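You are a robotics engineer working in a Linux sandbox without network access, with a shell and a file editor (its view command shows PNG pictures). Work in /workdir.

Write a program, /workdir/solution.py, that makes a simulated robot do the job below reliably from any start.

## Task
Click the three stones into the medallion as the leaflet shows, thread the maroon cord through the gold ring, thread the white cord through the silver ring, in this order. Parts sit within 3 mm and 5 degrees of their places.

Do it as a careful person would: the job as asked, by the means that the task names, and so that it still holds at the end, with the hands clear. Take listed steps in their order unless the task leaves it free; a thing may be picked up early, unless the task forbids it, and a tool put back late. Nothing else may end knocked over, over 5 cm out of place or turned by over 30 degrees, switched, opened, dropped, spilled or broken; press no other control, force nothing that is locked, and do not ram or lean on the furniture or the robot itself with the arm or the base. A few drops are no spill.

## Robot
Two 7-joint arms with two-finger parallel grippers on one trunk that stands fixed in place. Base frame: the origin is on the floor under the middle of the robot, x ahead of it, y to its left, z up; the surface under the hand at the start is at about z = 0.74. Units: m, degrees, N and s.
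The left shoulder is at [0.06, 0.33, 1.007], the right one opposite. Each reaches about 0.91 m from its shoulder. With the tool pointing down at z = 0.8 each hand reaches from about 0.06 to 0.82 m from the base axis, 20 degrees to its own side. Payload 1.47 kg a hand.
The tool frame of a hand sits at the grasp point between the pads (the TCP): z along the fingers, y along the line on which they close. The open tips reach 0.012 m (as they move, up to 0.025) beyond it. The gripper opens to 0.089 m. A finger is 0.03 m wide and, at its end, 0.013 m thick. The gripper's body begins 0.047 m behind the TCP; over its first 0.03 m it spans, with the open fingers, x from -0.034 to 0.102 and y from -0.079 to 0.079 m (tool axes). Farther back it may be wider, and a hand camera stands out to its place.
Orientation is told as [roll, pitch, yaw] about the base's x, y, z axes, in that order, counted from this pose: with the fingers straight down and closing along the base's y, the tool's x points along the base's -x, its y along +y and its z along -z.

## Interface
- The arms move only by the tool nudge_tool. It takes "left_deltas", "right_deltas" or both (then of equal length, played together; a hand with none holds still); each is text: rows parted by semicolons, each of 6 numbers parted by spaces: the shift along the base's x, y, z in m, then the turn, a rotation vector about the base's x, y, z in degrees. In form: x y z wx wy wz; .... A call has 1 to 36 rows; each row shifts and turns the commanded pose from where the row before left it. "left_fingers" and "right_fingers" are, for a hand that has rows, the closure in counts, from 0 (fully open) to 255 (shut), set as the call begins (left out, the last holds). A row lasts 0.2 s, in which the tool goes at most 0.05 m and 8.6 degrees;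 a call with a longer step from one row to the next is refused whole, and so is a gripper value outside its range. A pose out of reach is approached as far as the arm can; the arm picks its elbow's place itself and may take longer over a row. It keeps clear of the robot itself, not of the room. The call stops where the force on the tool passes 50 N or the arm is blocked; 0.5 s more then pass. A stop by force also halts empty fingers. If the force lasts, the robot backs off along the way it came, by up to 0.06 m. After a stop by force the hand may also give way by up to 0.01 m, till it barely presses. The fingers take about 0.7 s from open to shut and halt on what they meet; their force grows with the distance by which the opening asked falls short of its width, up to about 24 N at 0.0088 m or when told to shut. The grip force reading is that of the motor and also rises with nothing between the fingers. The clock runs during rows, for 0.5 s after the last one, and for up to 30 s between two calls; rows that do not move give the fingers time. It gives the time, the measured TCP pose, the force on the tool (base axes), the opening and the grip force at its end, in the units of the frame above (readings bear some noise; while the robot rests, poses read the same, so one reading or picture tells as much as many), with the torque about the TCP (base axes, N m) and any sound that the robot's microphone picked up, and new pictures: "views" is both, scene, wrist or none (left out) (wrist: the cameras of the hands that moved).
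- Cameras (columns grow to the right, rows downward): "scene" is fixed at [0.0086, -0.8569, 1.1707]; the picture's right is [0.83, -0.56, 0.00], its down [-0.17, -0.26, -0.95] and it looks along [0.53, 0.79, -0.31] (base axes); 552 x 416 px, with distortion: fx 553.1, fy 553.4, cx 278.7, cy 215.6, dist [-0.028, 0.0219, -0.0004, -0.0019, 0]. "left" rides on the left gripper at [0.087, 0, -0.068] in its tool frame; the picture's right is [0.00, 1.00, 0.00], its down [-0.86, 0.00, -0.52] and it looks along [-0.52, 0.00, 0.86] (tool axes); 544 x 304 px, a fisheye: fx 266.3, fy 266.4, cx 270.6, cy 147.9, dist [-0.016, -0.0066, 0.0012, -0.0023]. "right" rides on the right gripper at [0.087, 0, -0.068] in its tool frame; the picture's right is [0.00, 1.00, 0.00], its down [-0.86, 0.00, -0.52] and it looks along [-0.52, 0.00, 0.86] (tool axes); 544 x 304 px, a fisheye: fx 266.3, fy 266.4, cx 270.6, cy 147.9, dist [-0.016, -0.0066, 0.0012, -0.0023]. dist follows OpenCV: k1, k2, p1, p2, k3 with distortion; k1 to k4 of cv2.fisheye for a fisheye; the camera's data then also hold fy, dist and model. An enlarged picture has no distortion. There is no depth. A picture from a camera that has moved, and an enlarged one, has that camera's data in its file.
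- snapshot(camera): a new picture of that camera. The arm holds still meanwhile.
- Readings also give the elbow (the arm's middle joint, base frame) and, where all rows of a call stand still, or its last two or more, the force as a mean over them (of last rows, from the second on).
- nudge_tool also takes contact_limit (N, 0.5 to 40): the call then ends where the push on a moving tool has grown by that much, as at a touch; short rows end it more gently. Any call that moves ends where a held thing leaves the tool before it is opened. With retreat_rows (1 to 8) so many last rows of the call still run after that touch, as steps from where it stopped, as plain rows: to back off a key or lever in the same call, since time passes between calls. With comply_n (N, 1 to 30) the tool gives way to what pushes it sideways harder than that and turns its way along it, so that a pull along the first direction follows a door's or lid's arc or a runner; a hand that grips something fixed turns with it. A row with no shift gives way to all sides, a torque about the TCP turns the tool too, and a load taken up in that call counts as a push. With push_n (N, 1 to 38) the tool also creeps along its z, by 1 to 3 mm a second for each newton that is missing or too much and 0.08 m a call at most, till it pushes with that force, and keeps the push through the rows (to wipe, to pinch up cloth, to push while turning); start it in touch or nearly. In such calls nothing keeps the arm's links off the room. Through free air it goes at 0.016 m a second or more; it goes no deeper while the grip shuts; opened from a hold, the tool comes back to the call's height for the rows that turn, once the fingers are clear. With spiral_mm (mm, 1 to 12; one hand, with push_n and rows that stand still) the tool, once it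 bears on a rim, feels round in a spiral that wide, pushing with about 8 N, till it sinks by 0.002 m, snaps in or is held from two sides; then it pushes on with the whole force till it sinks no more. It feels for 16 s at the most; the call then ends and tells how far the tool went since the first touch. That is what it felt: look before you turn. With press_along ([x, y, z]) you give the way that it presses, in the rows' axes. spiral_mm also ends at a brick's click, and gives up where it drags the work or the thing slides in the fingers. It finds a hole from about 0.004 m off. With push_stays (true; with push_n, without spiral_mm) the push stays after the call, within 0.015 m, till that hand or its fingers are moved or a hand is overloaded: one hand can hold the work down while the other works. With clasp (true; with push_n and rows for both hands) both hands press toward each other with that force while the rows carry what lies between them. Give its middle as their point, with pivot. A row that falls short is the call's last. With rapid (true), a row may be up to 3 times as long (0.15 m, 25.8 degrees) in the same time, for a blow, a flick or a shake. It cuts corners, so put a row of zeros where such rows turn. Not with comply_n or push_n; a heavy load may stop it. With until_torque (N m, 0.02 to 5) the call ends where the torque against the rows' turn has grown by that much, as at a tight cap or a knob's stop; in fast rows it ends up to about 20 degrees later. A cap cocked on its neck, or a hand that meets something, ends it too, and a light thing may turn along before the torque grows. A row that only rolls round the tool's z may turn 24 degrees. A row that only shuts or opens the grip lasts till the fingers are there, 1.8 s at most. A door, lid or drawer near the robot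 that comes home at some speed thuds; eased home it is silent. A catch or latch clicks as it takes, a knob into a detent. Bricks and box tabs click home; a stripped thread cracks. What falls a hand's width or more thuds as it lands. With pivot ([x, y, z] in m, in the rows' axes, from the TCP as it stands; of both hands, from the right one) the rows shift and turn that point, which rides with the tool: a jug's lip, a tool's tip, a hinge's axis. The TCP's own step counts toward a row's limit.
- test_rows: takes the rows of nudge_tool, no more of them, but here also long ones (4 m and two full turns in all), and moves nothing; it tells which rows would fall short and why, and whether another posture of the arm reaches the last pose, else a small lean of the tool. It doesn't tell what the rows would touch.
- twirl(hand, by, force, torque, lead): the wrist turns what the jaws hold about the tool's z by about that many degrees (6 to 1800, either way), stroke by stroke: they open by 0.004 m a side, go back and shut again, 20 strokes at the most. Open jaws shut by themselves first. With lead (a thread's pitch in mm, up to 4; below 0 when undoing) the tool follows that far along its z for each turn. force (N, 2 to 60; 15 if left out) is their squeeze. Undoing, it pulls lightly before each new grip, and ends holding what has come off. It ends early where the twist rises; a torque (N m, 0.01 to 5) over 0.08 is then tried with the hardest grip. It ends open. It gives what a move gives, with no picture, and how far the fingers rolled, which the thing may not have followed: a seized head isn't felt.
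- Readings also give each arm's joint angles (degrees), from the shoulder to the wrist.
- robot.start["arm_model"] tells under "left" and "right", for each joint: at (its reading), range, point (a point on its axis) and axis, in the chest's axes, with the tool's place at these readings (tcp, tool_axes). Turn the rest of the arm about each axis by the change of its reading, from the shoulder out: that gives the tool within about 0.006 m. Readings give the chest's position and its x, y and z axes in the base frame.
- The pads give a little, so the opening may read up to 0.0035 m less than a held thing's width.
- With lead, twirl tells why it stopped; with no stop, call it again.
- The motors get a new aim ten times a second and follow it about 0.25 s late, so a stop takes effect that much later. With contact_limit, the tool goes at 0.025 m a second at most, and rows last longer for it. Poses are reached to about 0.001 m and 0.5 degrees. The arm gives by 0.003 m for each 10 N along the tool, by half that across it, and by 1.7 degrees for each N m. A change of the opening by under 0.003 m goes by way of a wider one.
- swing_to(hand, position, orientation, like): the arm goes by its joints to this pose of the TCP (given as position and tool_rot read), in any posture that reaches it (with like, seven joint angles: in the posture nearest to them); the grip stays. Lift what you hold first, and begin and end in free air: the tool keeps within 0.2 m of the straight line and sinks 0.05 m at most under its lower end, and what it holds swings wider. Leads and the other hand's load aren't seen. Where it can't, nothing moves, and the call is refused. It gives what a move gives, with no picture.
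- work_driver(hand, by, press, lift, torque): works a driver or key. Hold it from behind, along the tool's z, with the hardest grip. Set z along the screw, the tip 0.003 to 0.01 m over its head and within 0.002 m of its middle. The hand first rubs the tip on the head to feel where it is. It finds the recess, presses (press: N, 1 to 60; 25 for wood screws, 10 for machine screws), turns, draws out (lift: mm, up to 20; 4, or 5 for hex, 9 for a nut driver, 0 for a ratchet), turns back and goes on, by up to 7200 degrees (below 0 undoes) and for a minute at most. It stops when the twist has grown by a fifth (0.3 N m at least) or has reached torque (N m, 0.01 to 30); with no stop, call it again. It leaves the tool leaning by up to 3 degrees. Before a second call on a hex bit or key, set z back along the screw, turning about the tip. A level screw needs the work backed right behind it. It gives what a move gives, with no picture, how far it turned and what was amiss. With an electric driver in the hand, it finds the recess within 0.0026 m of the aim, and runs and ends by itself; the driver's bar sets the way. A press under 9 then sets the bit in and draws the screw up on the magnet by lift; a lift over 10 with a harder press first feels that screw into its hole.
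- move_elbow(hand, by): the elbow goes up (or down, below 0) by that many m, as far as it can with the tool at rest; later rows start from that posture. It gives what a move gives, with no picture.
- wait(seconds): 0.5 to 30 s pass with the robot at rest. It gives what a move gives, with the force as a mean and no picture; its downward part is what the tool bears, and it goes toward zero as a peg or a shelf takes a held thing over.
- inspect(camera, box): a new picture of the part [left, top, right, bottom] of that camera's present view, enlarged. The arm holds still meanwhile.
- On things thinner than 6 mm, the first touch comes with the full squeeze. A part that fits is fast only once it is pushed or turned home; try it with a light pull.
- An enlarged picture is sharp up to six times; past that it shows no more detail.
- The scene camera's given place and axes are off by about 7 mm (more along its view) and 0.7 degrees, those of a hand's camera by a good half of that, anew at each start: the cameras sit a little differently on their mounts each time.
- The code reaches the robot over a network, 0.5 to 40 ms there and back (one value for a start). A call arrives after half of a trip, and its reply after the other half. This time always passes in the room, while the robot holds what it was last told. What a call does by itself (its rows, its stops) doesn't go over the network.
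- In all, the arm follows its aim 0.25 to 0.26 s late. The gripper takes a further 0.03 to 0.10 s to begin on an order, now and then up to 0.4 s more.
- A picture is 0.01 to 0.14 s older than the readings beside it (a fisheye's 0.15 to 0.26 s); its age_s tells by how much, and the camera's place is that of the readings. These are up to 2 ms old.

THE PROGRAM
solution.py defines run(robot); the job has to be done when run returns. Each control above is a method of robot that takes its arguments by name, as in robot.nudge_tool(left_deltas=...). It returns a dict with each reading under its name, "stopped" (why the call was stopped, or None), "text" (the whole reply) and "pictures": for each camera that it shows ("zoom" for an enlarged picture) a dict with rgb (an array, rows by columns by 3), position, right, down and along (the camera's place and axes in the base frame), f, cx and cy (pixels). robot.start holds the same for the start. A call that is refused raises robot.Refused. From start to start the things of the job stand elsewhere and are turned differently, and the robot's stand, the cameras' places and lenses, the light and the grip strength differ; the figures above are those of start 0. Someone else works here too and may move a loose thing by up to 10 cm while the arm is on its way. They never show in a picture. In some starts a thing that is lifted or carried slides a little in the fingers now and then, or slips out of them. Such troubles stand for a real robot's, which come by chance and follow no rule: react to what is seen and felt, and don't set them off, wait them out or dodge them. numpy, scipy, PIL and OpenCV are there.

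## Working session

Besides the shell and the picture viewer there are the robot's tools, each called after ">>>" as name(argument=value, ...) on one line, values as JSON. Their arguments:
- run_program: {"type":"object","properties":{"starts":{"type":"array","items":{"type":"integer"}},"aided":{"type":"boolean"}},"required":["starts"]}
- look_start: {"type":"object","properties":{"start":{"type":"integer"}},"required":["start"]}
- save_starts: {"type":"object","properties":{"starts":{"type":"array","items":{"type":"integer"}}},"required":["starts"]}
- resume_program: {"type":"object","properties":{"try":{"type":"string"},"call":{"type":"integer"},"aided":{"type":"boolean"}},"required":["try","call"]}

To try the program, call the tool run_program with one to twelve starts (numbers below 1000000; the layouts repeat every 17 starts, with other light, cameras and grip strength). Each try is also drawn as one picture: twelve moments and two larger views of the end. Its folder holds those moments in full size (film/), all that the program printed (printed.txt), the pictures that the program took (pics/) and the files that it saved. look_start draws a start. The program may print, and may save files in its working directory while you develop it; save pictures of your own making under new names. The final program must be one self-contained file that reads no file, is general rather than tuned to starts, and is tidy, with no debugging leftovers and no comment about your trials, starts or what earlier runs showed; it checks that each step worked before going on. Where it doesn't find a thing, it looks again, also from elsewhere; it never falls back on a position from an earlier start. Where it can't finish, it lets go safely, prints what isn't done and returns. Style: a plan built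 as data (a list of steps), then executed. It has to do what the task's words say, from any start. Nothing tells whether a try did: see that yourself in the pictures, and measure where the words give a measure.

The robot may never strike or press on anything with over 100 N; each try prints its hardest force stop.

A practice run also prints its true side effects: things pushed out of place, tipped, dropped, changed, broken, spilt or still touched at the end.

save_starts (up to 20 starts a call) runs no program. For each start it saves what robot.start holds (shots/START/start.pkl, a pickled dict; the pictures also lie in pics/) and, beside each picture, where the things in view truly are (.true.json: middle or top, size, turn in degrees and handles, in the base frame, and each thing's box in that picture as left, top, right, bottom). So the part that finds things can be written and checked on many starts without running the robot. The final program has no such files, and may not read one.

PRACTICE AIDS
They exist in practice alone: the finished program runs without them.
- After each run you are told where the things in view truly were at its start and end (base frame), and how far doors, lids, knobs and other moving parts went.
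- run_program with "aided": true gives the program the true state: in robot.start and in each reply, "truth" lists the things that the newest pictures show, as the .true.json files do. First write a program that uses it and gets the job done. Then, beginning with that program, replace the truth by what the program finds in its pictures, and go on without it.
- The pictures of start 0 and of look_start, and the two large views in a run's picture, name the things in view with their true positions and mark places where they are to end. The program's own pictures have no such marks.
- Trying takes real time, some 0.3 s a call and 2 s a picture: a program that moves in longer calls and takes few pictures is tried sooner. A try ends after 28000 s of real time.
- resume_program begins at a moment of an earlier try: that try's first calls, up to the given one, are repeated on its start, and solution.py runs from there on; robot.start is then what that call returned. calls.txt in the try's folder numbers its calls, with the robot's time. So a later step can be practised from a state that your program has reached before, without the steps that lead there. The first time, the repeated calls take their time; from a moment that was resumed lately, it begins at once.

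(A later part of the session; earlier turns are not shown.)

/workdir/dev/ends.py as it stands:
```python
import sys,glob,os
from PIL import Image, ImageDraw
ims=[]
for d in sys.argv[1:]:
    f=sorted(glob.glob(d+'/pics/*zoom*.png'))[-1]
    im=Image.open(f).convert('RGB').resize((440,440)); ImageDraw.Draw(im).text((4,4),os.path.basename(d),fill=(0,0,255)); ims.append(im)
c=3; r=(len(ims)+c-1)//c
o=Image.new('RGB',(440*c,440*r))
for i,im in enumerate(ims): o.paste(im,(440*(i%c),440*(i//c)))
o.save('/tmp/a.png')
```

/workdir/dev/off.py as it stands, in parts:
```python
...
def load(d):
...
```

View /tmp/a.png

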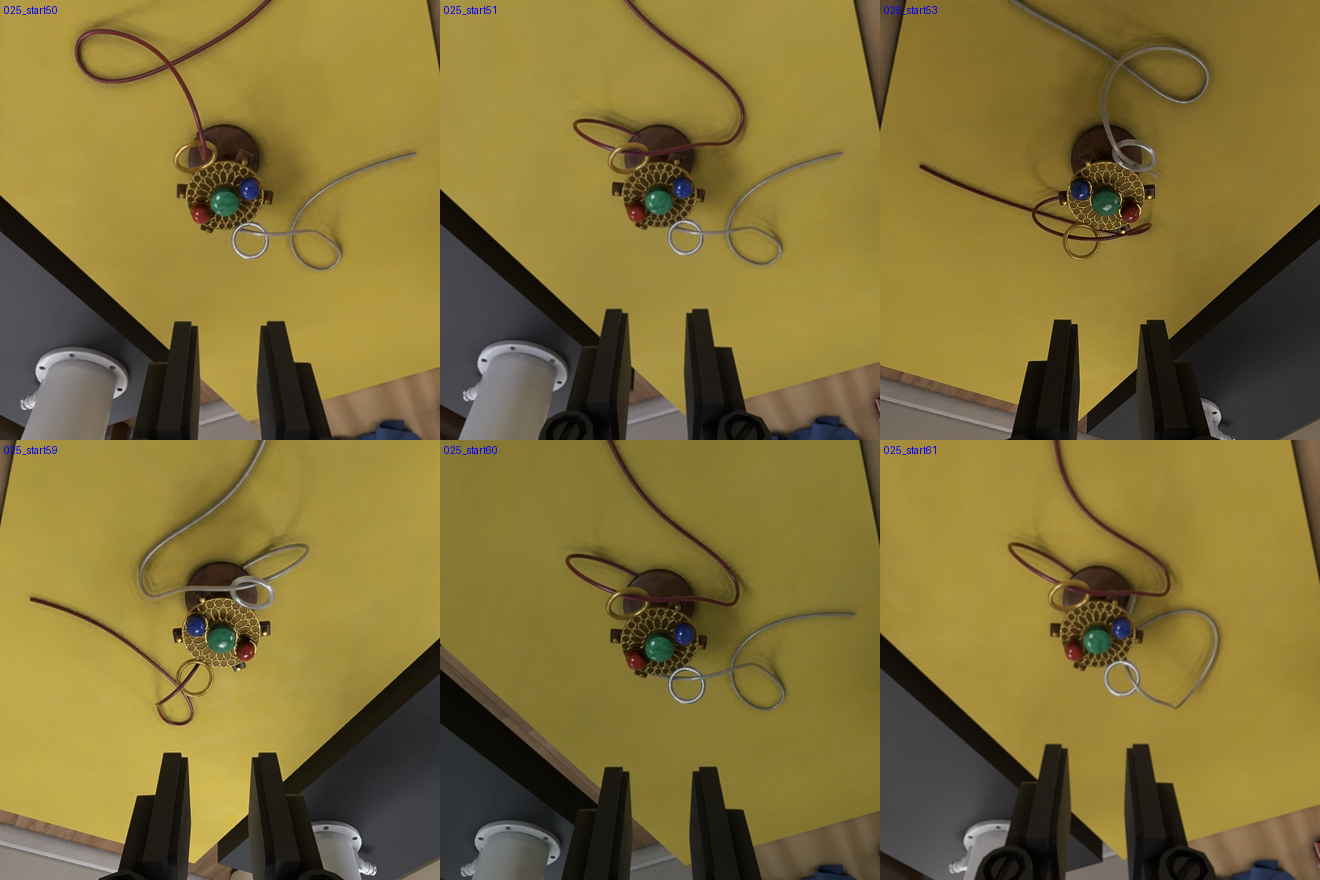

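View /workdir/runs/025_start61/film.png

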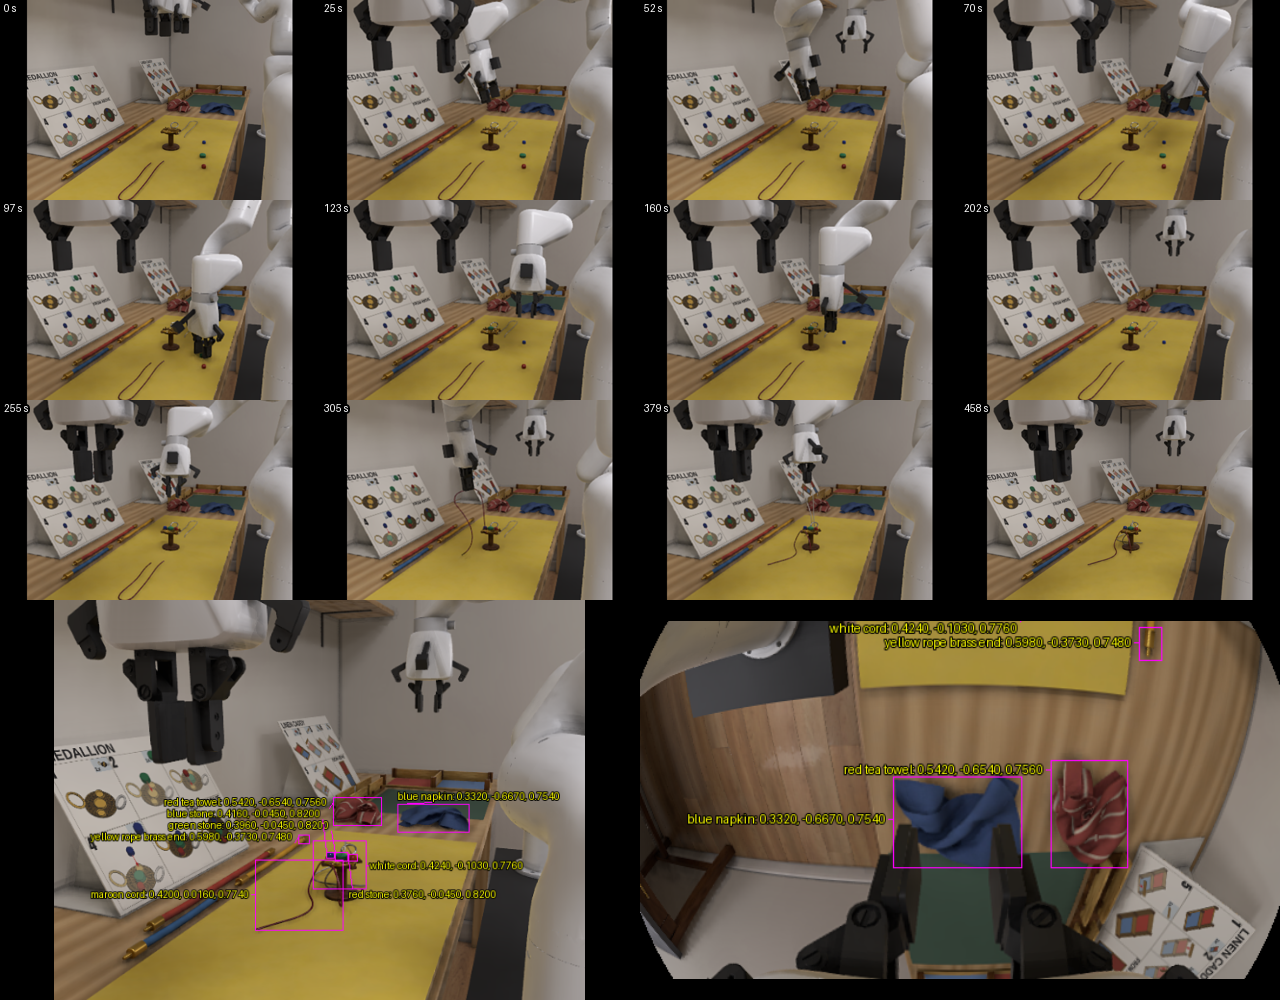

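```bash
cd /workdir && ls shots | tr '\n' ' '; ls shots/3 shots/3/pics; python -c "
import json;d=json.load(open('shots/3/pics/000_scene.true.json'));print(json.dumps(d)[:2500])"; ls runs/025_start61/film
```

```text
0 1 10 11 12 13 14 15 16 2 3 4 5 6 7 8 9 shots/3:
pics
start.pkl

shots/3/pics:
000_left.json
000_left.png
000_left.true.json
000_right.json
000_right.png
000_right.true.json
000_scene.json
000_scene.png
000_scene.true.json
{"time_s": 0.0, "things": [{"name": "green stone", "centre": [0.286, -0.138, 0.757], "size": [0.02, 0.02, 0.011], "yaw": 16.0, "tilt": 0, "foot_top_z": [0.752, 0.763], "box": [176, 333, 190, 346]}, {"name": "red stone", "centre": [0.241, -0.022, 0.757], "size": [0.013, 0.013, 0.011], "yaw": 5.0, "tilt": 0, "foot_top_z": [0.752, 0.763], "box": [130, 290, 138, 299]}, {"name": "blue stone", "centre": [0.334, -0.072, 0.757], "size": [0.013, 0.013, 0.011], "yaw": -177.0, "tilt": 0, "foot_top_z": [0.752, 0.763], "box": [194, 293, 203, 303]}, {"name": "maroon cord", "centre": [0.394, 0.244, 0.753], "corners": [[0.385, 0.345, 0.753], [0.379, 0.12, 0.753], [0.41, 0.145, 0.753], [0.404, 0.345, 0.753]], "top_z": 0.753, "box": [156, 151, 200, 219]}, {"name": "gold ring", "top": [0.395, 0.044, 0.821], "size": [0.02, 0.02], "yaw": 0.0}, {"name": "white cord", "centre": [0.394, -0.232, 0.753], "corners": [[0.379, -0.109, 0.753], [0.385, -0.333, 0.753], [0.404, -0.333, 0.753], [0.41, -0.134, 0.753]], "top_z": 0.753, "box": [232, 305, 315, 426]}, {"name": "silver ring", "top": [0.395, -0.034, 0.821], "size": [0.02, 0.02], "yaw": -180.0}, {"name": "gold medallion", "centre": [0.395, 0.005, 0.821], "size": [0.105, 0.056, 0.018], "yaw": -90.0, "tilt": 0, "foot_top_z": [0.812, 0.829], "box": [198, 206, 232, 247]}, {"name": "yellow work board", "centre": [0.385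, 0.005, 0.778], "size": [0.82, 0.36, 0.077], "yaw": -90.0, "tilt": 0, "foot_top_z": [0.74, 0.817], "box": [67, 124, 442, 432]}, {"name": "blue rope", "centre": [0.598, 0.175, 0.747], "corners": [[0.598, 0.27, 0.748], [0.598, 0.08, 0.748], [0.598, 0.08, 0.748], [0.598, 0.27, 0.748]], "top_z": 0.748, "box": [260, 149, 302, 201]}, {"name": "blue rope brass end", "centre": [0.598, 0.062, 0.748], "size": [0.015, 0.015, 0.04], "yaw": 178.0, "tilt": 90, "foot_top_z": [0.74, 0.755], "box": [298, 198, 311, 214]}, {"name": "red rope brass end", "centre": [0.628, 0.208, 0.748], "size": [0.015, 0.015, 0.04], "yaw": -1.0, "tilt": 90, "foot_top_z": [0.74, 0.755], "box": [282, 157, 295, 170]}, {"name": "blue rope brass end", "centre": [0.598, 0.288, 0.748], "size": [0.015, 0.015, 0.04], "yaw": -1.0, "tilt": 90, "foot_top_z": [0.74, 0.755], "box": [254, 141, 266, 154]}, {"name": "yellow rope brass end", "centre": [0.598, -0.007, 0.748], "size": [0.015, 0.015, 0.04], "yaw": -1.0, "tilt": 90, "foot_top_z": [0.74, 0.755], "box": [317, 222, 331, 239]}, {"name": "red rope", "centre": [0.628, 0.005, 0.746], "corners": [[0.628, 0.19, 0.748], [
00_0s.png
01_25s.png
02_52s.png
03_70s.png
04_97s.png
05_123s.png
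06_160s.png
07_202s.png
08_255s.png
09_305s.png
10_379s.png
11_458s.png
```

```bash
cd /workdir && cat > /tmp/leaf.py <<'EOF'
import pickle,json,numpy as np,cv2
from PIL import Image
tiles=[]
for s in range(17):
    st=pickle.load(open(f'shots/{s}/start.pkl','rb'))
    T={t['name']:t for f in('scene','left','right') for t in json.load(open(f'shots/{s}/pics/000_{f}.true.json'))['things']}
    M=np.array(T['gold medallion']['centre']) if 'gold medallion' in T else np.array(T['yellow work board']['centre'])+[.01,0,0]
    p=st['pictures']['scene']; A=np.array([p['right'],p['down'],p['along']])
    u,v=np.meshgrid(np.linspace(.24,-.24,330),np.linspace(.28,-.02,206))
    t=np.radians(25)
    P=np.stack([M[0]+0.335+v*np.sin(t),M[1]+u,0.74+v*np.cos(t)],-1)
    q=(P-p['position'])@A.T
    x=q[...,0]/q[...,2]*p['f']+p['cx']; y=q[...,1]/q[...,2]*p['f']+p['cy']
    tiles.append(cv2.remap(np.asarray(p['rgb']),x.astype('f4'),y.astype('f4'),cv2.INTER_CUBIC))
tiles+= [tiles[0]*0]*3
Image.fromarray(np.vstack([np.hstack(tiles[i:i+4]) for i in range(0,20,4)])).save('/tmp/a.png')
EOF
python /tmp/leaf.py; ls runs | head -12; ls dev
```

```text
002_start1
003_start1
004_start1
005_start1
006_start1
007_start1
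008_start1
009_start1
010_start1
011_start1
012_start0
012_start2
c1.py
e1.py
e2.py
e20.py
e21.py
e22.py
e23.py
e24.py
e25.py
e26.py
e27.py
e28.py
e3.py
e30.py
e31.py
e32.py
e33.py
e34.py
e4.py
e5.py
e6.py
e7.py
e8.py
e9.py
ed.py
ends.py
joints.py
lib.py
mk.sh
off.py
show.py
sum.sh
t1.py
t2.py
t3.py
t4.py
t5.py
t6.py
t7.py
t8.py
t9.py
tail.py
v1.py
v2.py
x.pkl
x_drop.py
x_grip.py
x_swing.py
```

View /tmp/a.png

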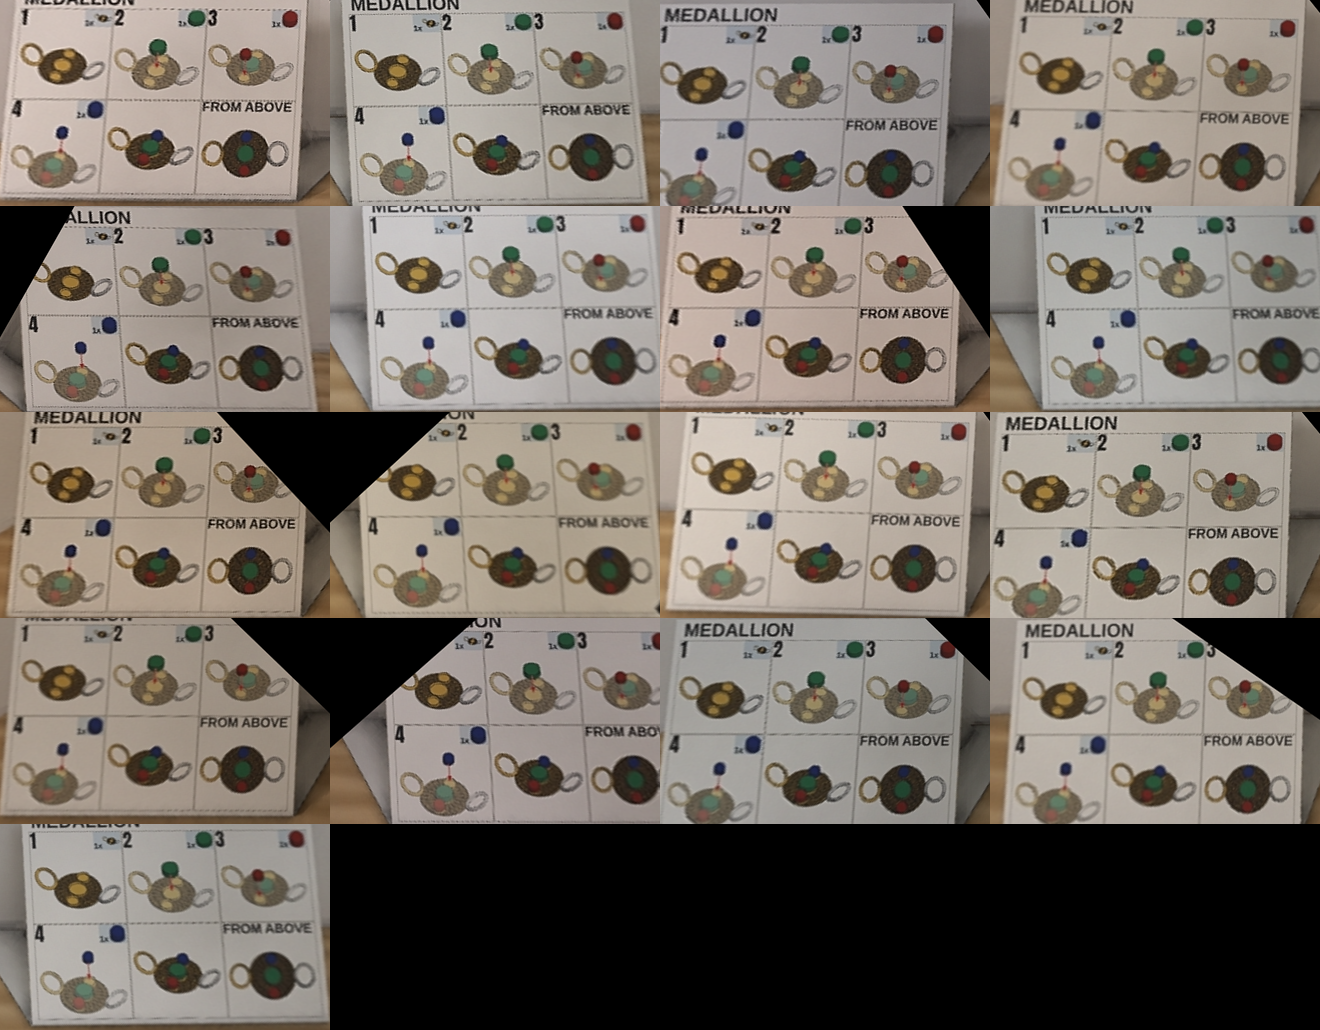

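>>> run_program(starts=[62,63,64,65,66,67,68,69,70,71,72,73], aided=true)

```text
start 62: the program ran to its end; ended at 504 s after 317 calls; force stops 0; side effects: none; picture: runs/026_start62/film.png
truly, at the start (base frame, m): green stone middle [0.276, 0.011, 0.757], turned -17.0 degrees; red stone middle [0.267, 0.105, 0.757], turned -76.0 degrees; blue stone middle [0.371, -0.053, 0.757], turned -101.0 degrees; maroon cord middle [0.394, 0.294, 0.753]; gold ring top [0.395, 0.094, 0.821], turned 0.0 degrees; white cord middle [0.394, -0.182, 0.753]; silver ring top [0.395, 0.016, 0.821], turned -180.0 degrees; gold medallion middle [0.395, 0.055, 0.821], turned -90.0 degrees; yellow work board middle [0.385, 0.055, 0.778], turned -90.0 degrees; yellow rope middle [0.598, -0.115, 0.747]; blue rope brass end middle [0.598, 0.112, 0.748], turned 178.0 degrees; yellow rope brass end middle [0.598, 0.043, 0.748], turned -1.0 degrees; red rope brass end middle [0.628, -0.148, 0.748], turned 178.0 degrees; blue rope middle [0.598, 0.225, 0.747]; yellow rope brass end middle [0.598, -0.273, 0.748], turned 178.0 degrees; red rope middle [0.628, 0.055, 0.746]
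truly, at the end (base frame, m): green stone middle [0.396, 0.055, 0.82], turned -90.0 degrees; red stone middle [0.376, 0.056, 0.82], turned 45.0 degrees; blue stone middle [0.416, 0.054, 0.82], turned -30.0 degrees; maroon cord middle [0.419, 0.118, 0.773]; gold ring top [0.398, 0.094, 0.821], turned -3.0 degrees; white cord middle [0.429, 0.012, 0.772]; silver ring top [0.393, 0.016, 0.821], turned 177.0 degrees; blue napkin middle [0.332, -0.567, 0.754]; red tea towel middle [0.542, -0.554, 0.756]; blue rope brass end middle [0.598, 0.338, 0.748], turned -1.0 degrees
Trying to thread the maroon cord through the gold ring: it slipped out of the fingers.
The job is done.

start 63: the program ran to its end; ended at 437 s after 289 calls; force stops 0; side effects: none; picture: runs/026_start63/film.png
truly, at the start (base frame, m): green stone middle [0.301, -0.012, 0.757], turned 65.0 degrees; red stone middle [0.3, -0.249, 0.757], turned -30.0 degrees; blue stone middle [0.352, -0.061, 0.757], turned 89.0 degrees; maroon cord middle [0.444, 0.144, 0.753]; gold ring top [0.445, -0.056, 0.821], turned 0.0 degrees; white cord middle [0.444, -0.332, 0.753]; silver ring top [0.445, -0.134, 0.821], turned -180.0 degrees; gold medallion middle [0.445, -0.095, 0.821], turned -90.0 degrees; yellow work board middle [0.435, -0.095, 0.778], turned -90.0 degrees; blue rope middle [0.648, 0.075, 0.747]; blue rope brass end middle [0.648, -0.038, 0.748], turned 178.0 degrees; blue rope brass end middle [0.648, 0.188, 0.748], turned -1.0 degrees
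truly, at the end (base frame, m): green stone middle [0.445, -0.095, 0.82], turned 114.0 degrees; red stone middle [0.425, -0.095, 0.82], turned 102.0 degrees; blue stone middle [0.465, -0.095, 0.82], turned -32.0 degrees; maroon cord middle [0.468, -0.037, 0.774]; gold ring top [0.445, -0.056, 0.821], turned 0.0 degrees; white cord middle [0.455, -0.168, 0.773]; silver ring top [0.445, -0.134, 0.821], turned -180.0 degrees; blue napkin middle [0.382, -0.717, 0.754]
The job is done.

start 64: the program ran to its end; ended at 704 s after 441 calls; force stops 0; side effects: none; picture: runs/026_start64/film.png
truly, at the start (base frame, m): green stone middle [0.368, 0.178, 0.757], turned 81.0 degrees; red stone middle [0.299, -0.075, 0.757], turned -122.0 degrees; blue stone middle [0.41, 0.088, 0.757], turned -28.0 degrees; maroon cord middle [0.444, 0.244, 0.753]; gold ring top [0.445, 0.044, 0.821], turned 0.0 degrees; white cord middle [0.444, -0.232, 0.753]; silver ring top [0.445, -0.034, 0.821], turned -180.0 degrees; gold medallion middle [0.445, 0.005, 0.821], turned -90.0 degrees; yellow work board middle [0.435, 0.005, 0.778], turned -90.0 degrees; yellow rope middle [0.648, -0.165, 0.747]; red rope brass end middle [0.678, -0.198, 0.748], turned 178.0 degrees; yellow rope brass end middle [0.648, -0.323, 0.748], turned 178.0 degrees; yellow rope brass end middle [0.648, -0.007, 0.748], turned -1.0 degrees; red rope middle [0.678, 0.005, 0.746]
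truly, at the end (base frame, m): green stone middle [0.445, 0.005, 0.82], turned 133.0 degrees; red stone middle [0.425, 0.005, 0.82], turned -4.0 degrees; blue stone middle [0.465, 0.005, 0.82], turned -129.0 degrees; maroon cord middle [0.481, 0.064, 0.773]; gold ring top [0.445, 0.044, 0.821], turned -1.0 degrees; white cord middle [0.468, -0.058, 0.774]; silver ring top [0.445, -0.034, 0.821], turned 179.0 degrees; blue napkin middle [0.382, -0.617, 0.754]; red tea towel middle [0.592, -0.604, 0.756]
The red stone slipped out of the fingers.
The red stone slipped out of the fingers.
The red stone slipped out of the fingers.
The red stone slipped out of the fingers.
Trying to thread the maroon cord through the gold ring: it slipped out of the fingers.
The job is done.

start 65: the program ran to its end; ended at 576 s after 358 calls; force stops 0; side effects: none; picture: runs/026_start65/film.png
truly, at the start (base frame, m): green stone middle [0.249, -0.126, 0.757], turned 122.0 degrees; red stone middle [0.264, -0.075, 0.757], turned -91.0 degrees; blue stone middle [0.36, -0.049, 0.757], turned 68.0 degrees; maroon cord middle [0.394, 0.294, 0.753]; gold ring top [0.395, 0.094, 0.821], turned 0.0 degrees; white cord middle [0.394, -0.182, 0.753]; silver ring top [0.395, 0.016, 0.821], turned -180.0 degrees; gold medallion middle [0.395, 0.055, 0.821], turned -90.0 degrees; yellow rope middle [0.598, -0.115, 0.747]; red rope brass end middle [0.628, -0.148, 0.748], turned 178.0 degrees; yellow rope brass end middle [0.598, -0.273, 0.748], turned 178.0 degrees; yellow work board middle [0.385, 0.055, 0.778], turned -90.0 degrees; blue rope middle [0.598, 0.225, 0.747]; yellow rope brass end middle [0.598, 0.043, 0.748], turned -1.0 degrees; blue rope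 brass end middle [0.598, 0.338, 0.748], turned -1.0 degrees; blue rope brass end middle [0.598, 0.112, 0.748], turned 178.0 degrees
truly, at the end (base frame, m): green stone middle [0.396, 0.055, 0.82], turned 169.0 degrees; red stone middle [0.376, 0.056, 0.82], turned 136.0 degrees; blue stone middle [0.416, 0.055, 0.82], turned 148.0 degrees; maroon cord middle [0.432, 0.101, 0.772]; gold ring top [0.397, 0.094, 0.821], turned -1.0 degrees; white cord middle [0.416, -0.022, 0.772]; silver ring top [0.395, 0.016, 0.821], turned 179.0 degrees; blue napkin middle [0.332, -0.567, 0.754]; red tea towel middle [0.542, -0.554, 0.756]; blue rope brass end middle [0.598, 0.338, 0.748], turned -1.0 degrees
Trying to thread the maroon cord through the gold ring: it slipped out of the fingers.
Trying to thread the maroon cord through the gold ring: it slipped out of the fingers.
The job is done.

start 66: the program ran to its end; ended at 568 s after 370 calls; force stops 0; side effects: none; picture: runs/026_start66/film.png
truly, at the start (base frame, m): green stone middle [0.388, 0.076, 0.757], turned 7.0 degrees; red stone middle [0.387, 0.033, 0.757], turned 5.0 degrees; blue stone middle [0.354, 0.022, 0.757], turned -60.0 degrees; maroon cord middle [0.444, 0.244, 0.753]; gold ring top [0.445, 0.044, 0.821], turned 0.0 degrees; white cord middle [0.444, -0.232, 0.753]; silver ring top [0.445, -0.034, 0.821], turned -180.0 degrees; gold medallion middle [0.445, 0.005, 0.821], turned -90.0 degrees; yellow work board middle [0.435, 0.005, 0.778], turned -90.0 degrees
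truly, at the end (base frame, m): green stone middle [0.446, 0.005, 0.82], turned -103.0 degrees; red stone middle [0.426, 0.004, 0.82], turned -10.0 degrees; blue stone middle [0.466, 0.005, 0.82], turned 133.0 degrees; maroon cord middle [0.471, 0.071, 0.773]; gold ring top [0.444, 0.043, 0.821], turned 2.0 degrees; white cord middle [0.454, -0.063, 0.773]; silver ring top [0.447, -0.034, 0.821], turned -178.0 degrees; blue napkin middle [0.382, -0.617, 0.754]; red tea towel middle [0.591, -0.604, 0.756]
The blue stone slipped out of the fingers.
Trying to click in the blue stone: the stone does not stand where it was seen.
The job is done.

start 67: the program ran to its end; ended at 691 s after 423 calls; force stops 0; side effects: none; picture: runs/026_start67/film.png
truly, at the start (base frame, m): green stone middle [0.299, -0.186, 0.757], turned 85.0 degrees; red stone middle [0.321, 0.06, 0.757], turned 43.0 degrees; blue stone middle [0.313, 0.017, 0.757], turned -150.0 degrees; maroon cord middle [0.394, 0.094, 0.753]; gold ring top [0.395, -0.106, 0.821], turned 0.0 degrees; white cord middle [0.394, -0.382, 0.753]; silver ring top [0.395, -0.184, 0.821], turned -180.0 degrees; gold medallion middle [0.395, -0.145, 0.821], turned -90.0 degrees; yellow work board middle [0.385, -0.145, 0.778], turned -90.0 degrees; yellow rope middle [0.598, -0.315, 0.747]; yellow rope brass end middle [0.598, -0.157, 0.748], turned -1.0 degrees; red rope brass end middle [0.628, -0.348, 0.748], turned 178.0 degrees; red rope middle [0.628, -0.145, 0.746]; blue rope brass end middle [0.598, -0.088, 0.748], turned 178.0 degrees
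truly, at the end (base frame, m): green stone middle [0.395, -0.146, 0.82], turned -132.0 degrees; red stone middle [0.375, -0.147, 0.82], turned 130.0 degrees; blue stone middle [0.415, -0.144, 0.82], turned -104.0 degrees; maroon cord middle [0.419, -0.063, 0.77]; gold ring top [0.393, -0.107, 0.821], turned 3.0 degrees; white cord middle [0.428, -0.197, 0.771]; silver ring top [0.397, -0.184, 0.821], turned -177.0 degrees; gold medallion middle [0.395, -0.146, 0.821], turned -87.0 degrees; yellow rope brass end middle [0.598, -0.473, 0.748], turned 178.0 degrees; blue napkin middle [0.332, -0.767, 0.754]; yellow rope middle [0.598, -0.315, 0.747]
The green stone slipped out of the fingers.
The red stone slipped out of the fingers.
Trying to thread the maroon cord through the gold ring: it slipped out of the fingers.
Trying to thread the maroon cord through the gold ring: no end of the cord lay free.
The job is done.

start 68: the program ran to its end; ended at 478 s after 311 calls; force stops 0; side effects: none; picture: runs/026_start68/film.png
truly, at the start (base frame, m): green stone middle [0.341, 0.088, 0.757], turned 143.0 degrees; red stone middle [0.271, -0.188, 0.757], turned 172.0 degrees; blue stone middle [0.305, 0.062, 0.757], turned -45.0 degrees; maroon cord middle [0.394, 0.094, 0.753]; gold ring top [0.395, -0.106, 0.821], turned 0.0 degrees; white cord middle [0.394, -0.382, 0.753]; silver ring top [0.395, -0.184, 0.821], turned -180.0 degrees; gold medallion middle [0.395, -0.145, 0.821], turned -90.0 degrees; yellow rope middle [0.598, -0.315, 0.747]; red rope brass end middle [0.628, -0.348, 0.748], turned 178.0 degrees; yellow rope brass end middle [0.598, -0.473, 0.748], turned 178.0 degrees; yellow work board middle [0.385, -0.145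, 0.778], turned -90.0 degrees; yellow rope brass end middle [0.598, -0.157, 0.748], turned -1.0 degrees; red rope middle [0.628, -0.145, 0.746]; blue rope brass end middle [0.598, -0.088, 0.748], turned 178.0 degrees
truly, at the end (base frame, m): green stone middle [0.395, -0.145, 0.82], turned 130.0 degrees; red stone middle [0.375, -0.144, 0.82], turned 38.0 degrees; blue stone middle [0.415, -0.147, 0.82], turned 10.0 degrees; maroon cord middle [0.427, -0.099, 0.774]; gold ring top [0.398, -0.107, 0.821], turned -4.0 degrees; white cord middle [0.404, -0.201, 0.772]; silver ring top [0.393, -0.184, 0.821], turned 176.0 degrees; gold medallion middle [0.395, -0.145, 0.821], turned -94.0 degrees; yellow rope brass end middle [0.598, -0.473, 0.748], turned 178.0 degrees; blue napkin middle [0.332, -0.767, 0.754]; yellow rope middle [0.598, -0.315, 0.747]
The job is done.

start 69: the program ran to its end; ended at 647 s after 394 calls; force stops 0; side effects: none; picture: runs/026_start69/film.png
truly, at the start (base frame, m): green stone middle [0.264, -0.223, 0.757], turned 143.0 degrees; red stone middle [0.232, -0.036, 0.757], turned 54.0 degrees; blue stone middle [0.261, -0.115, 0.757], turned -101.0 degrees; maroon cord middle [0.394, 0.144, 0.753]; gold ring top [0.395, -0.056, 0.821], turned 0.0 degrees; white cord middle [0.394, -0.332, 0.753]; silver ring top [0.395, -0.134, 0.821], turned -180.0 degrees; gold medallion middle [0.395, -0.095, 0.821], turned -90.0 degrees; yellow work board middle [0.385, -0.095, 0.778], turned -90.0 degrees; blue rope middle [0.598, 0.075, 0.747]; blue rope brass end middle [0.598, 0.188, 0.748], turned -1.0 degrees; red rope brass end middle [0.628, 0.108, 0.748], turned -1.0 degrees
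truly, at the end (base frame, m): green stone middle [0.396, -0.095, 0.82], turned -166.0 degrees; red stone middle [0.376, -0.094, 0.82], turned -75.0 degrees; blue stone middle [0.416, -0.095, 0.82], turned -44.0 degrees; maroon cord middle [0.425, -0.021, 0.777]; gold ring top [0.396, -0.056, 0.821], turned -1.0 degrees; white cord middle [0.432, -0.175, 0.772]; silver ring top [0.395, -0.133, 0.821], turned 179.0 degrees; blue napkin middle [0.332, -0.717, 0.754]; yellow rope brass end middle [0.598, -0.423, 0.748], turned 178.0 degrees; red tea towel middle [0.542, -0.704, 0.756]
The blue stone slipped out of the fingers.
Trying to thread the maroon cord through the gold ring: it slipped out of the fingers.
Trying to thread the maroon cord through the gold ring: it slipped out of the fingers.
Trying to thread the maroon cord through the gold ring: no end of the cord lay free.
The job is done.

start 70: the program ran to its end; ended at 871 s after 543 calls; force stops 0; side effects: none; picture: runs/026_start70/film.png
truly, at the start (base frame, m): green stone middle [0.241, -0.115, 0.757], turned 124.0 degrees; red stone middle [0.332, -0.073, 0.757], turned 28.0 degrees; blue stone middle [0.248, 0.139, 0.757], turned 166.0 degrees; maroon cord middle [0.394, 0.244, 0.753]; gold ring top [0.395, 0.044, 0.821], turned 0.0 degrees; white cord middle [0.394, -0.232, 0.753]; silver ring top [0.395, -0.034, 0.821], turned -180.0 degrees; gold medallion middle [0.395, 0.005, 0.821], turned -90.0 degrees; yellow work board middle [0.385, 0.005, 0.778], turned -90.0 degrees; yellow rope middle [0.598, -0.165, 0.747]; blue rope middle [0.598, 0.175, 0.747]
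truly, at the end (base frame, m): green stone middle [0.395, 0.004, 0.82], turned 163.0 degrees; red stone middle [0.375, 0.004, 0.82], turned 41.0 degrees; blue stone middle [0.415, 0.005, 0.82], turned 106.0 degrees; maroon cord middle [0.43, 0.059, 0.773]; gold ring top [0.395, 0.043, 0.821], turned 1.0 degrees; white cord middle [0.435, -0.076, 0.773]; silver ring top [0.396, -0.035, 0.821], turned -179.0 degrees; blue napkin middle [0.332, -0.617, 0.754]; red tea towel middle [0.541, -0.604, 0.756]; yellow rope brass end middle [0.598, -0.323, 0.748], turned 178.0 degrees
The green stone slipped out of the fingers.
Trying to click in the green stone: the fingers did not close on the stone.
The blue stone slipped out of the fingers.
The job is done.

start 71: the program ran to its end; ended at 576 s after 328 calls; force stops 0; side effects: none; picture: runs/026_start71/film.png
truly, at the start (base frame, m): green stone middle [0.286, -0.138, 0.757], turned 16.0 degrees; red stone middle [0.241, -0.022, 0.757], turned 5.0 degrees; blue stone middle [0.334, -0.072, 0.757], turned -177.0 degrees; maroon cord middle [0.394, 0.244, 0.753]; gold ring top [0.395, 0.044, 0.821], turned 0.0 degrees; white cord middle [0.394, -0.232, 0.753]; silver ring top [0.395, -0.034, 0.821], turned -180.0 degrees; gold medallion middle [0.395, 0.005, 0.821], turned -90.0 degrees; blue rope middle [0.598, 0.175, 0.747]; yellow work board middle [0.385, 0.005, 0.778], turned -90.0 degrees; blue rope brass end middle [0.598, 0.288, 0.748], turned -1.0 degrees; red rope brass end middle [0.628, 0.208, 0.748], turned -1.0 degrees; blue rope brass end middle [0.598, 0.062, 0.748], turned 178.0 degrees; yellow rope brass end middle [0.598, -0.007, 0.748], turned -1.0 degrees;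 red rope middle [0.628, 0.005, 0.746]
truly, at the end (base frame, m): green stone middle [0.395, 0.005, 0.82], turned 66.0 degrees; red stone middle [0.375, 0.005, 0.82], turned -128.0 degrees; blue stone middle [0.415, 0.005, 0.82], turned 16.0 degrees; maroon cord middle [0.401, 0.092, 0.754]; gold ring top [0.395, 0.044, 0.821], turned 0.0 degrees; white cord middle [0.394, -0.232, 0.753]; silver ring top [0.394, -0.034, 0.821], turned 180.0 degrees; blue napkin middle [0.332, -0.617, 0.754]; red tea towel middle [0.542, -0.604, 0.756]; yellow rope brass end middle [0.598, -0.323, 0.748], turned 178.0 degrees
Trying to thread the maroon cord through the gold ring: it slipped out of the fingers.
Trying to thread the maroon cord through the gold ring: the maroon cord was not found.
Trying to thread the maroon cord through the gold ring: the maroon cord was not found.
Trying to thread the maroon cord through the gold ring: the maroon cord was not found.
Trying to thread the maroon cord through the gold ring: the maroon cord was not found.
Trying to thread the maroon cord through the gold ring: the maroon cord was not found.
Trying to thread the maroon cord through the gold ring: the maroon cord was not found.
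Trying to thread the maroon cord through the gold ring: the maroon cord was not found.
Not done: thread the maroon cord through the gold ring; thread the white cord through the silver ring; check the maroon cord; check the stones again.

start 72: the program ran to its end; ended at 588 s after 364 calls; force stops 0; side effects: none; picture: runs/026_start72/film.png
truly, at the start (base frame, m): green stone middle [0.278, -0.168, 0.757], turned -105.0 degrees; red stone middle [0.341, -0.024, 0.757], turned -39.0 degrees; blue stone middle [0.309, 0.179, 0.757], turned 36.0 degrees; maroon cord middle [0.394, 0.194, 0.753]; gold ring top [0.395, -0.006, 0.821], turned 0.0 degrees; white cord middle [0.394, -0.282, 0.753]; silver ring top [0.395, -0.084, 0.821], turned -180.0 degrees; gold medallion middle [0.395, -0.045, 0.821], turned -90.0 degrees; yellow work board middle [0.385, -0.045, 0.778], turned -90.0 degrees; blue rope middle [0.598, 0.125, 0.747]; blue rope brass end middle [0.598, 0.012, 0.748], turned 178.0 degrees
truly, at the end (base frame, m): green stone middle [0.396, -0.045, 0.82], turned -52.0 degrees; red stone middle [0.376, -0.045, 0.82], turned -42.0 degrees; blue stone middle [0.416, -0.044, 0.82], turned 86.0 degrees; maroon cord middle [0.41, 0.036, 0.776]; gold ring top [0.395, -0.006, 0.821], turned 1.0 degrees; white cord middle [0.422, -0.117, 0.783]; silver ring top [0.397, -0.084, 0.821], turned -179.0 degrees; blue napkin middle [0.332, -0.667, 0.754]; red tea towel middle [0.541, -0.654, 0.756]; yellow rope brass end middle [0.598, -0.373, 0.748], turned 178.0 degrees
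Trying to thread the maroon cord through the gold ring: it slipped out of the fingers.
Trying to thread the white cord through the silver ring: it slipped out of the fingers.
The job is done.

start 73: the program ran to its end; ended at 469 s after 302 calls; force stops 1, the hardest at 50 N; side effects: none; picture: runs/026_start73/film.png
truly, at the start (base frame, m): green stone middle [0.354, 0.213, 0.757], turned 142.0 degrees; red stone middle [0.302, 0.042, 0.757], turned 145.0 degrees; blue stone middle [0.359, -0.116, 0.757], turned 98.0 degrees; maroon cord middle [0.394, 0.244, 0.753]; gold ring top [0.395, 0.044, 0.821], turned 0.0 degrees; white cord middle [0.394, -0.232, 0.753]; silver ring top [0.395, -0.034, 0.821], turned -180.0 degrees; gold medallion middle [0.395, 0.005, 0.821], turned -90.0 degrees; yellow rope middle [0.598, -0.165, 0.747]; yellow work board middle [0.385, 0.005, 0.778], turned -90.0 degrees; red rope brass end middle [0.628, -0.198, 0.748], turned 178.0 degrees; yellow rope brass end middle [0.598, -0.323, 0.748], turned 178.0 degrees; yellow rope brass end middle [0.598, -0.007, 0.748], turned -1.0 degrees; red rope middle [0.628, 0.005, 0.746]; blue rope brass end middle [0.598, 0.062, 0.748], turned 178.0 degrees
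truly, at the end (base frame, m): green stone middle [0.396, 0.005, 0.82], turned -168.0 degrees; red stone middle [0.376, 0.005, 0.82], turned -159.0 degrees; blue stone middle [0.416, 0.005, 0.82], turned 148.0 degrees; maroon cord middle [0.433, 0.089, 0.772]; gold ring top [0.396, 0.044, 0.821], turned 0.0 degrees; white cord middle [0.422, -0.052, 0.773]; silver ring top [0.396, -0.034, 0.821], turned 180.0 degrees; blue napkin middle [0.332, -0.617, 0.754]; red tea towel middle [0.542, -0.604, 0.756]; yellow rope brass end middle [0.598, -0.323, 0.748], turned 178.0 degrees
Trying to thread the white cord through the silver ring: the right arm was stopped on its way.
The job is done.
```

```bash
cd /workdir && echo 73; sed -n '/done thread the maroon/,/done thread the white/p' runs/026_start73/notes.txt | cut -c1-330; echo 71;  sed -n '/done check the stones/,$p' runs/026_start71/notes.txt | head -24 | cut -c1-200; cat dev/show.py
```

```text
73
[214] done thread the maroon cord through the gold ring
[220] cord white (150, array([ 0.3792, -0.108 ,  0.7531]), array([ 0.3767, -0.2845,  0.7531]), -90.0, 0.179)
[222] match 0.93 [0. 0. 0.]
[226]   !! nudge_tool [] stopped in row 2 (right hand): the force on the tool passed its limit at 50 N (the readings are from after the stop); the commanded pose is now the measured one []
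[226] SETBACK the right arm was stopped on its way
[229] cord white (149, array([ 0.3797, -0.1091,  0.7531]), array([ 0.3772, -0.2857,  0.7531]), -90.75012853249677, 0.179)
[231] match 0.94 [ 0. -0. -0.]
[235] cord grip [-0.4628 -0.115  24.054 ] 0.0018 27.7
[240]   tip 0.97 [-2.8604  3.3416  0.    ]
[242]   tip 0.96 [-3.1819  3.6284  0.    ]
[242] aim -0.035 [ -46.593    47.7927 -189.8   ] [ 3.1568 67.4204 -3.8738]
[245]   tip 1.00 [-0.3193 -0.5276  0.    ]
[247]   tip 1.00 [-0.0481 -0.2609  0.    ]
[247] aim 0.025 [ -46.62     47.7189 -188.9738] [  0.561   -1.6064 -59.9654]
[250]   tip 1.00 [ 0.9663 -0.9721  0.    ]
[252]   tip 1.00 [ 1.0045 -0.1826  0.    ]
[269] threaded white [230, 195, 163, 124] [0.3957 0.0061 0.8202] -0.24078837915366386
[269] done thread the white cord through the silver ring
71
[178] done check the stones
[182] cord maroon (150, array([0.3803, 0.1204, 0.7535]), array([0.3765, 0.2969, 0.7535]), 91.50000000000021, 0.179)
[184] match 0.89 [ 0.0005  0.     -0.    ]
[188] cord grip [ 2.1778  0.2625 23.247 ] 0.0018 27.1
[193]   tip 0.98 [16.6959 15.509   0.    ]
[195]   tip 0.98 [9.9885 8.7321 0.    ]
[197]   tip 0.97 [8.2361 6.2873 0.    ]
[199]   tip 0.98 [8.0503 7.1112 0.    ]
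[199] aim -0.035 [ -35.4738  -37.4647 -189.6   ] [ -9.54   -79.2831  -4.192 ]
[202]   tip 0.94 [-0.5173  0.2378  0.    ]
[204]   tip 0.93 [0.9112 1.4259 0.    ]
[204] aim 0.025 [ -35.7168  -36.2159 -189.792 ] [  4.0017   2.8417 -59.7399]
[207]   tip 0.04 [0.8801 0.4882 0.    ]
[209]   tip 0.04 [1.5604 0.0753 0.    ]
[211]   tip 0.04 [-0.4668  0.7771  0.    ]
[213]   tip 0.03 [-5.4389  2.3219  0.    ]
[215]   tip 0.04 [0.2062 0.6327 0.    ]
[217]   tip 0.04 [ 2.2446 -6.8626  0.    ]
[219]   !! nudge_tool [] stopped in row 26 (left hand): the held thing left the tool; the commanded pose is now the measured one []
[219] SETBACK it slipped out of the fingers
[222] cord maroon None
[225] cord maroon None
[228] cord maroon None
[231] steeper left [ 0.3958 -0.1446  0.752 ] 10 22 20.0
from off import *
import sys
d=sys.argv[1]; log=pickle.load(open(d+'/log.pkl','rb')); ims=[]
cols=int(sys.argv[2]); w=int(sys.argv[3])
idx=[]
for a in sys.argv[4:]:
    if '-' in a: x,y=map(int,a.split('-')); idx+=[i for i in range(x,min(y+1,len(log))) if log[i][0] in('inspect','snapshot')]
    else: idx.append(int(a))
for i in idx:
    p=list(log[i][2]['pictures'].values())[0]; im=np.array(p['rgb']); im=cv2.resize(im,(w,w*im.shape[0]//im.shape[1]),interpolation=cv2.INTER_AREA)
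    cv2.putText(im,str(i),(3,14),0,0.5,(0,255,255),1); ims.append(im)
grid(ims,cols)
```

```bash
cd /workdir && python dev/ends.py runs/026_start{62,64,67,69,71,72}
```

```text
(no output)
```

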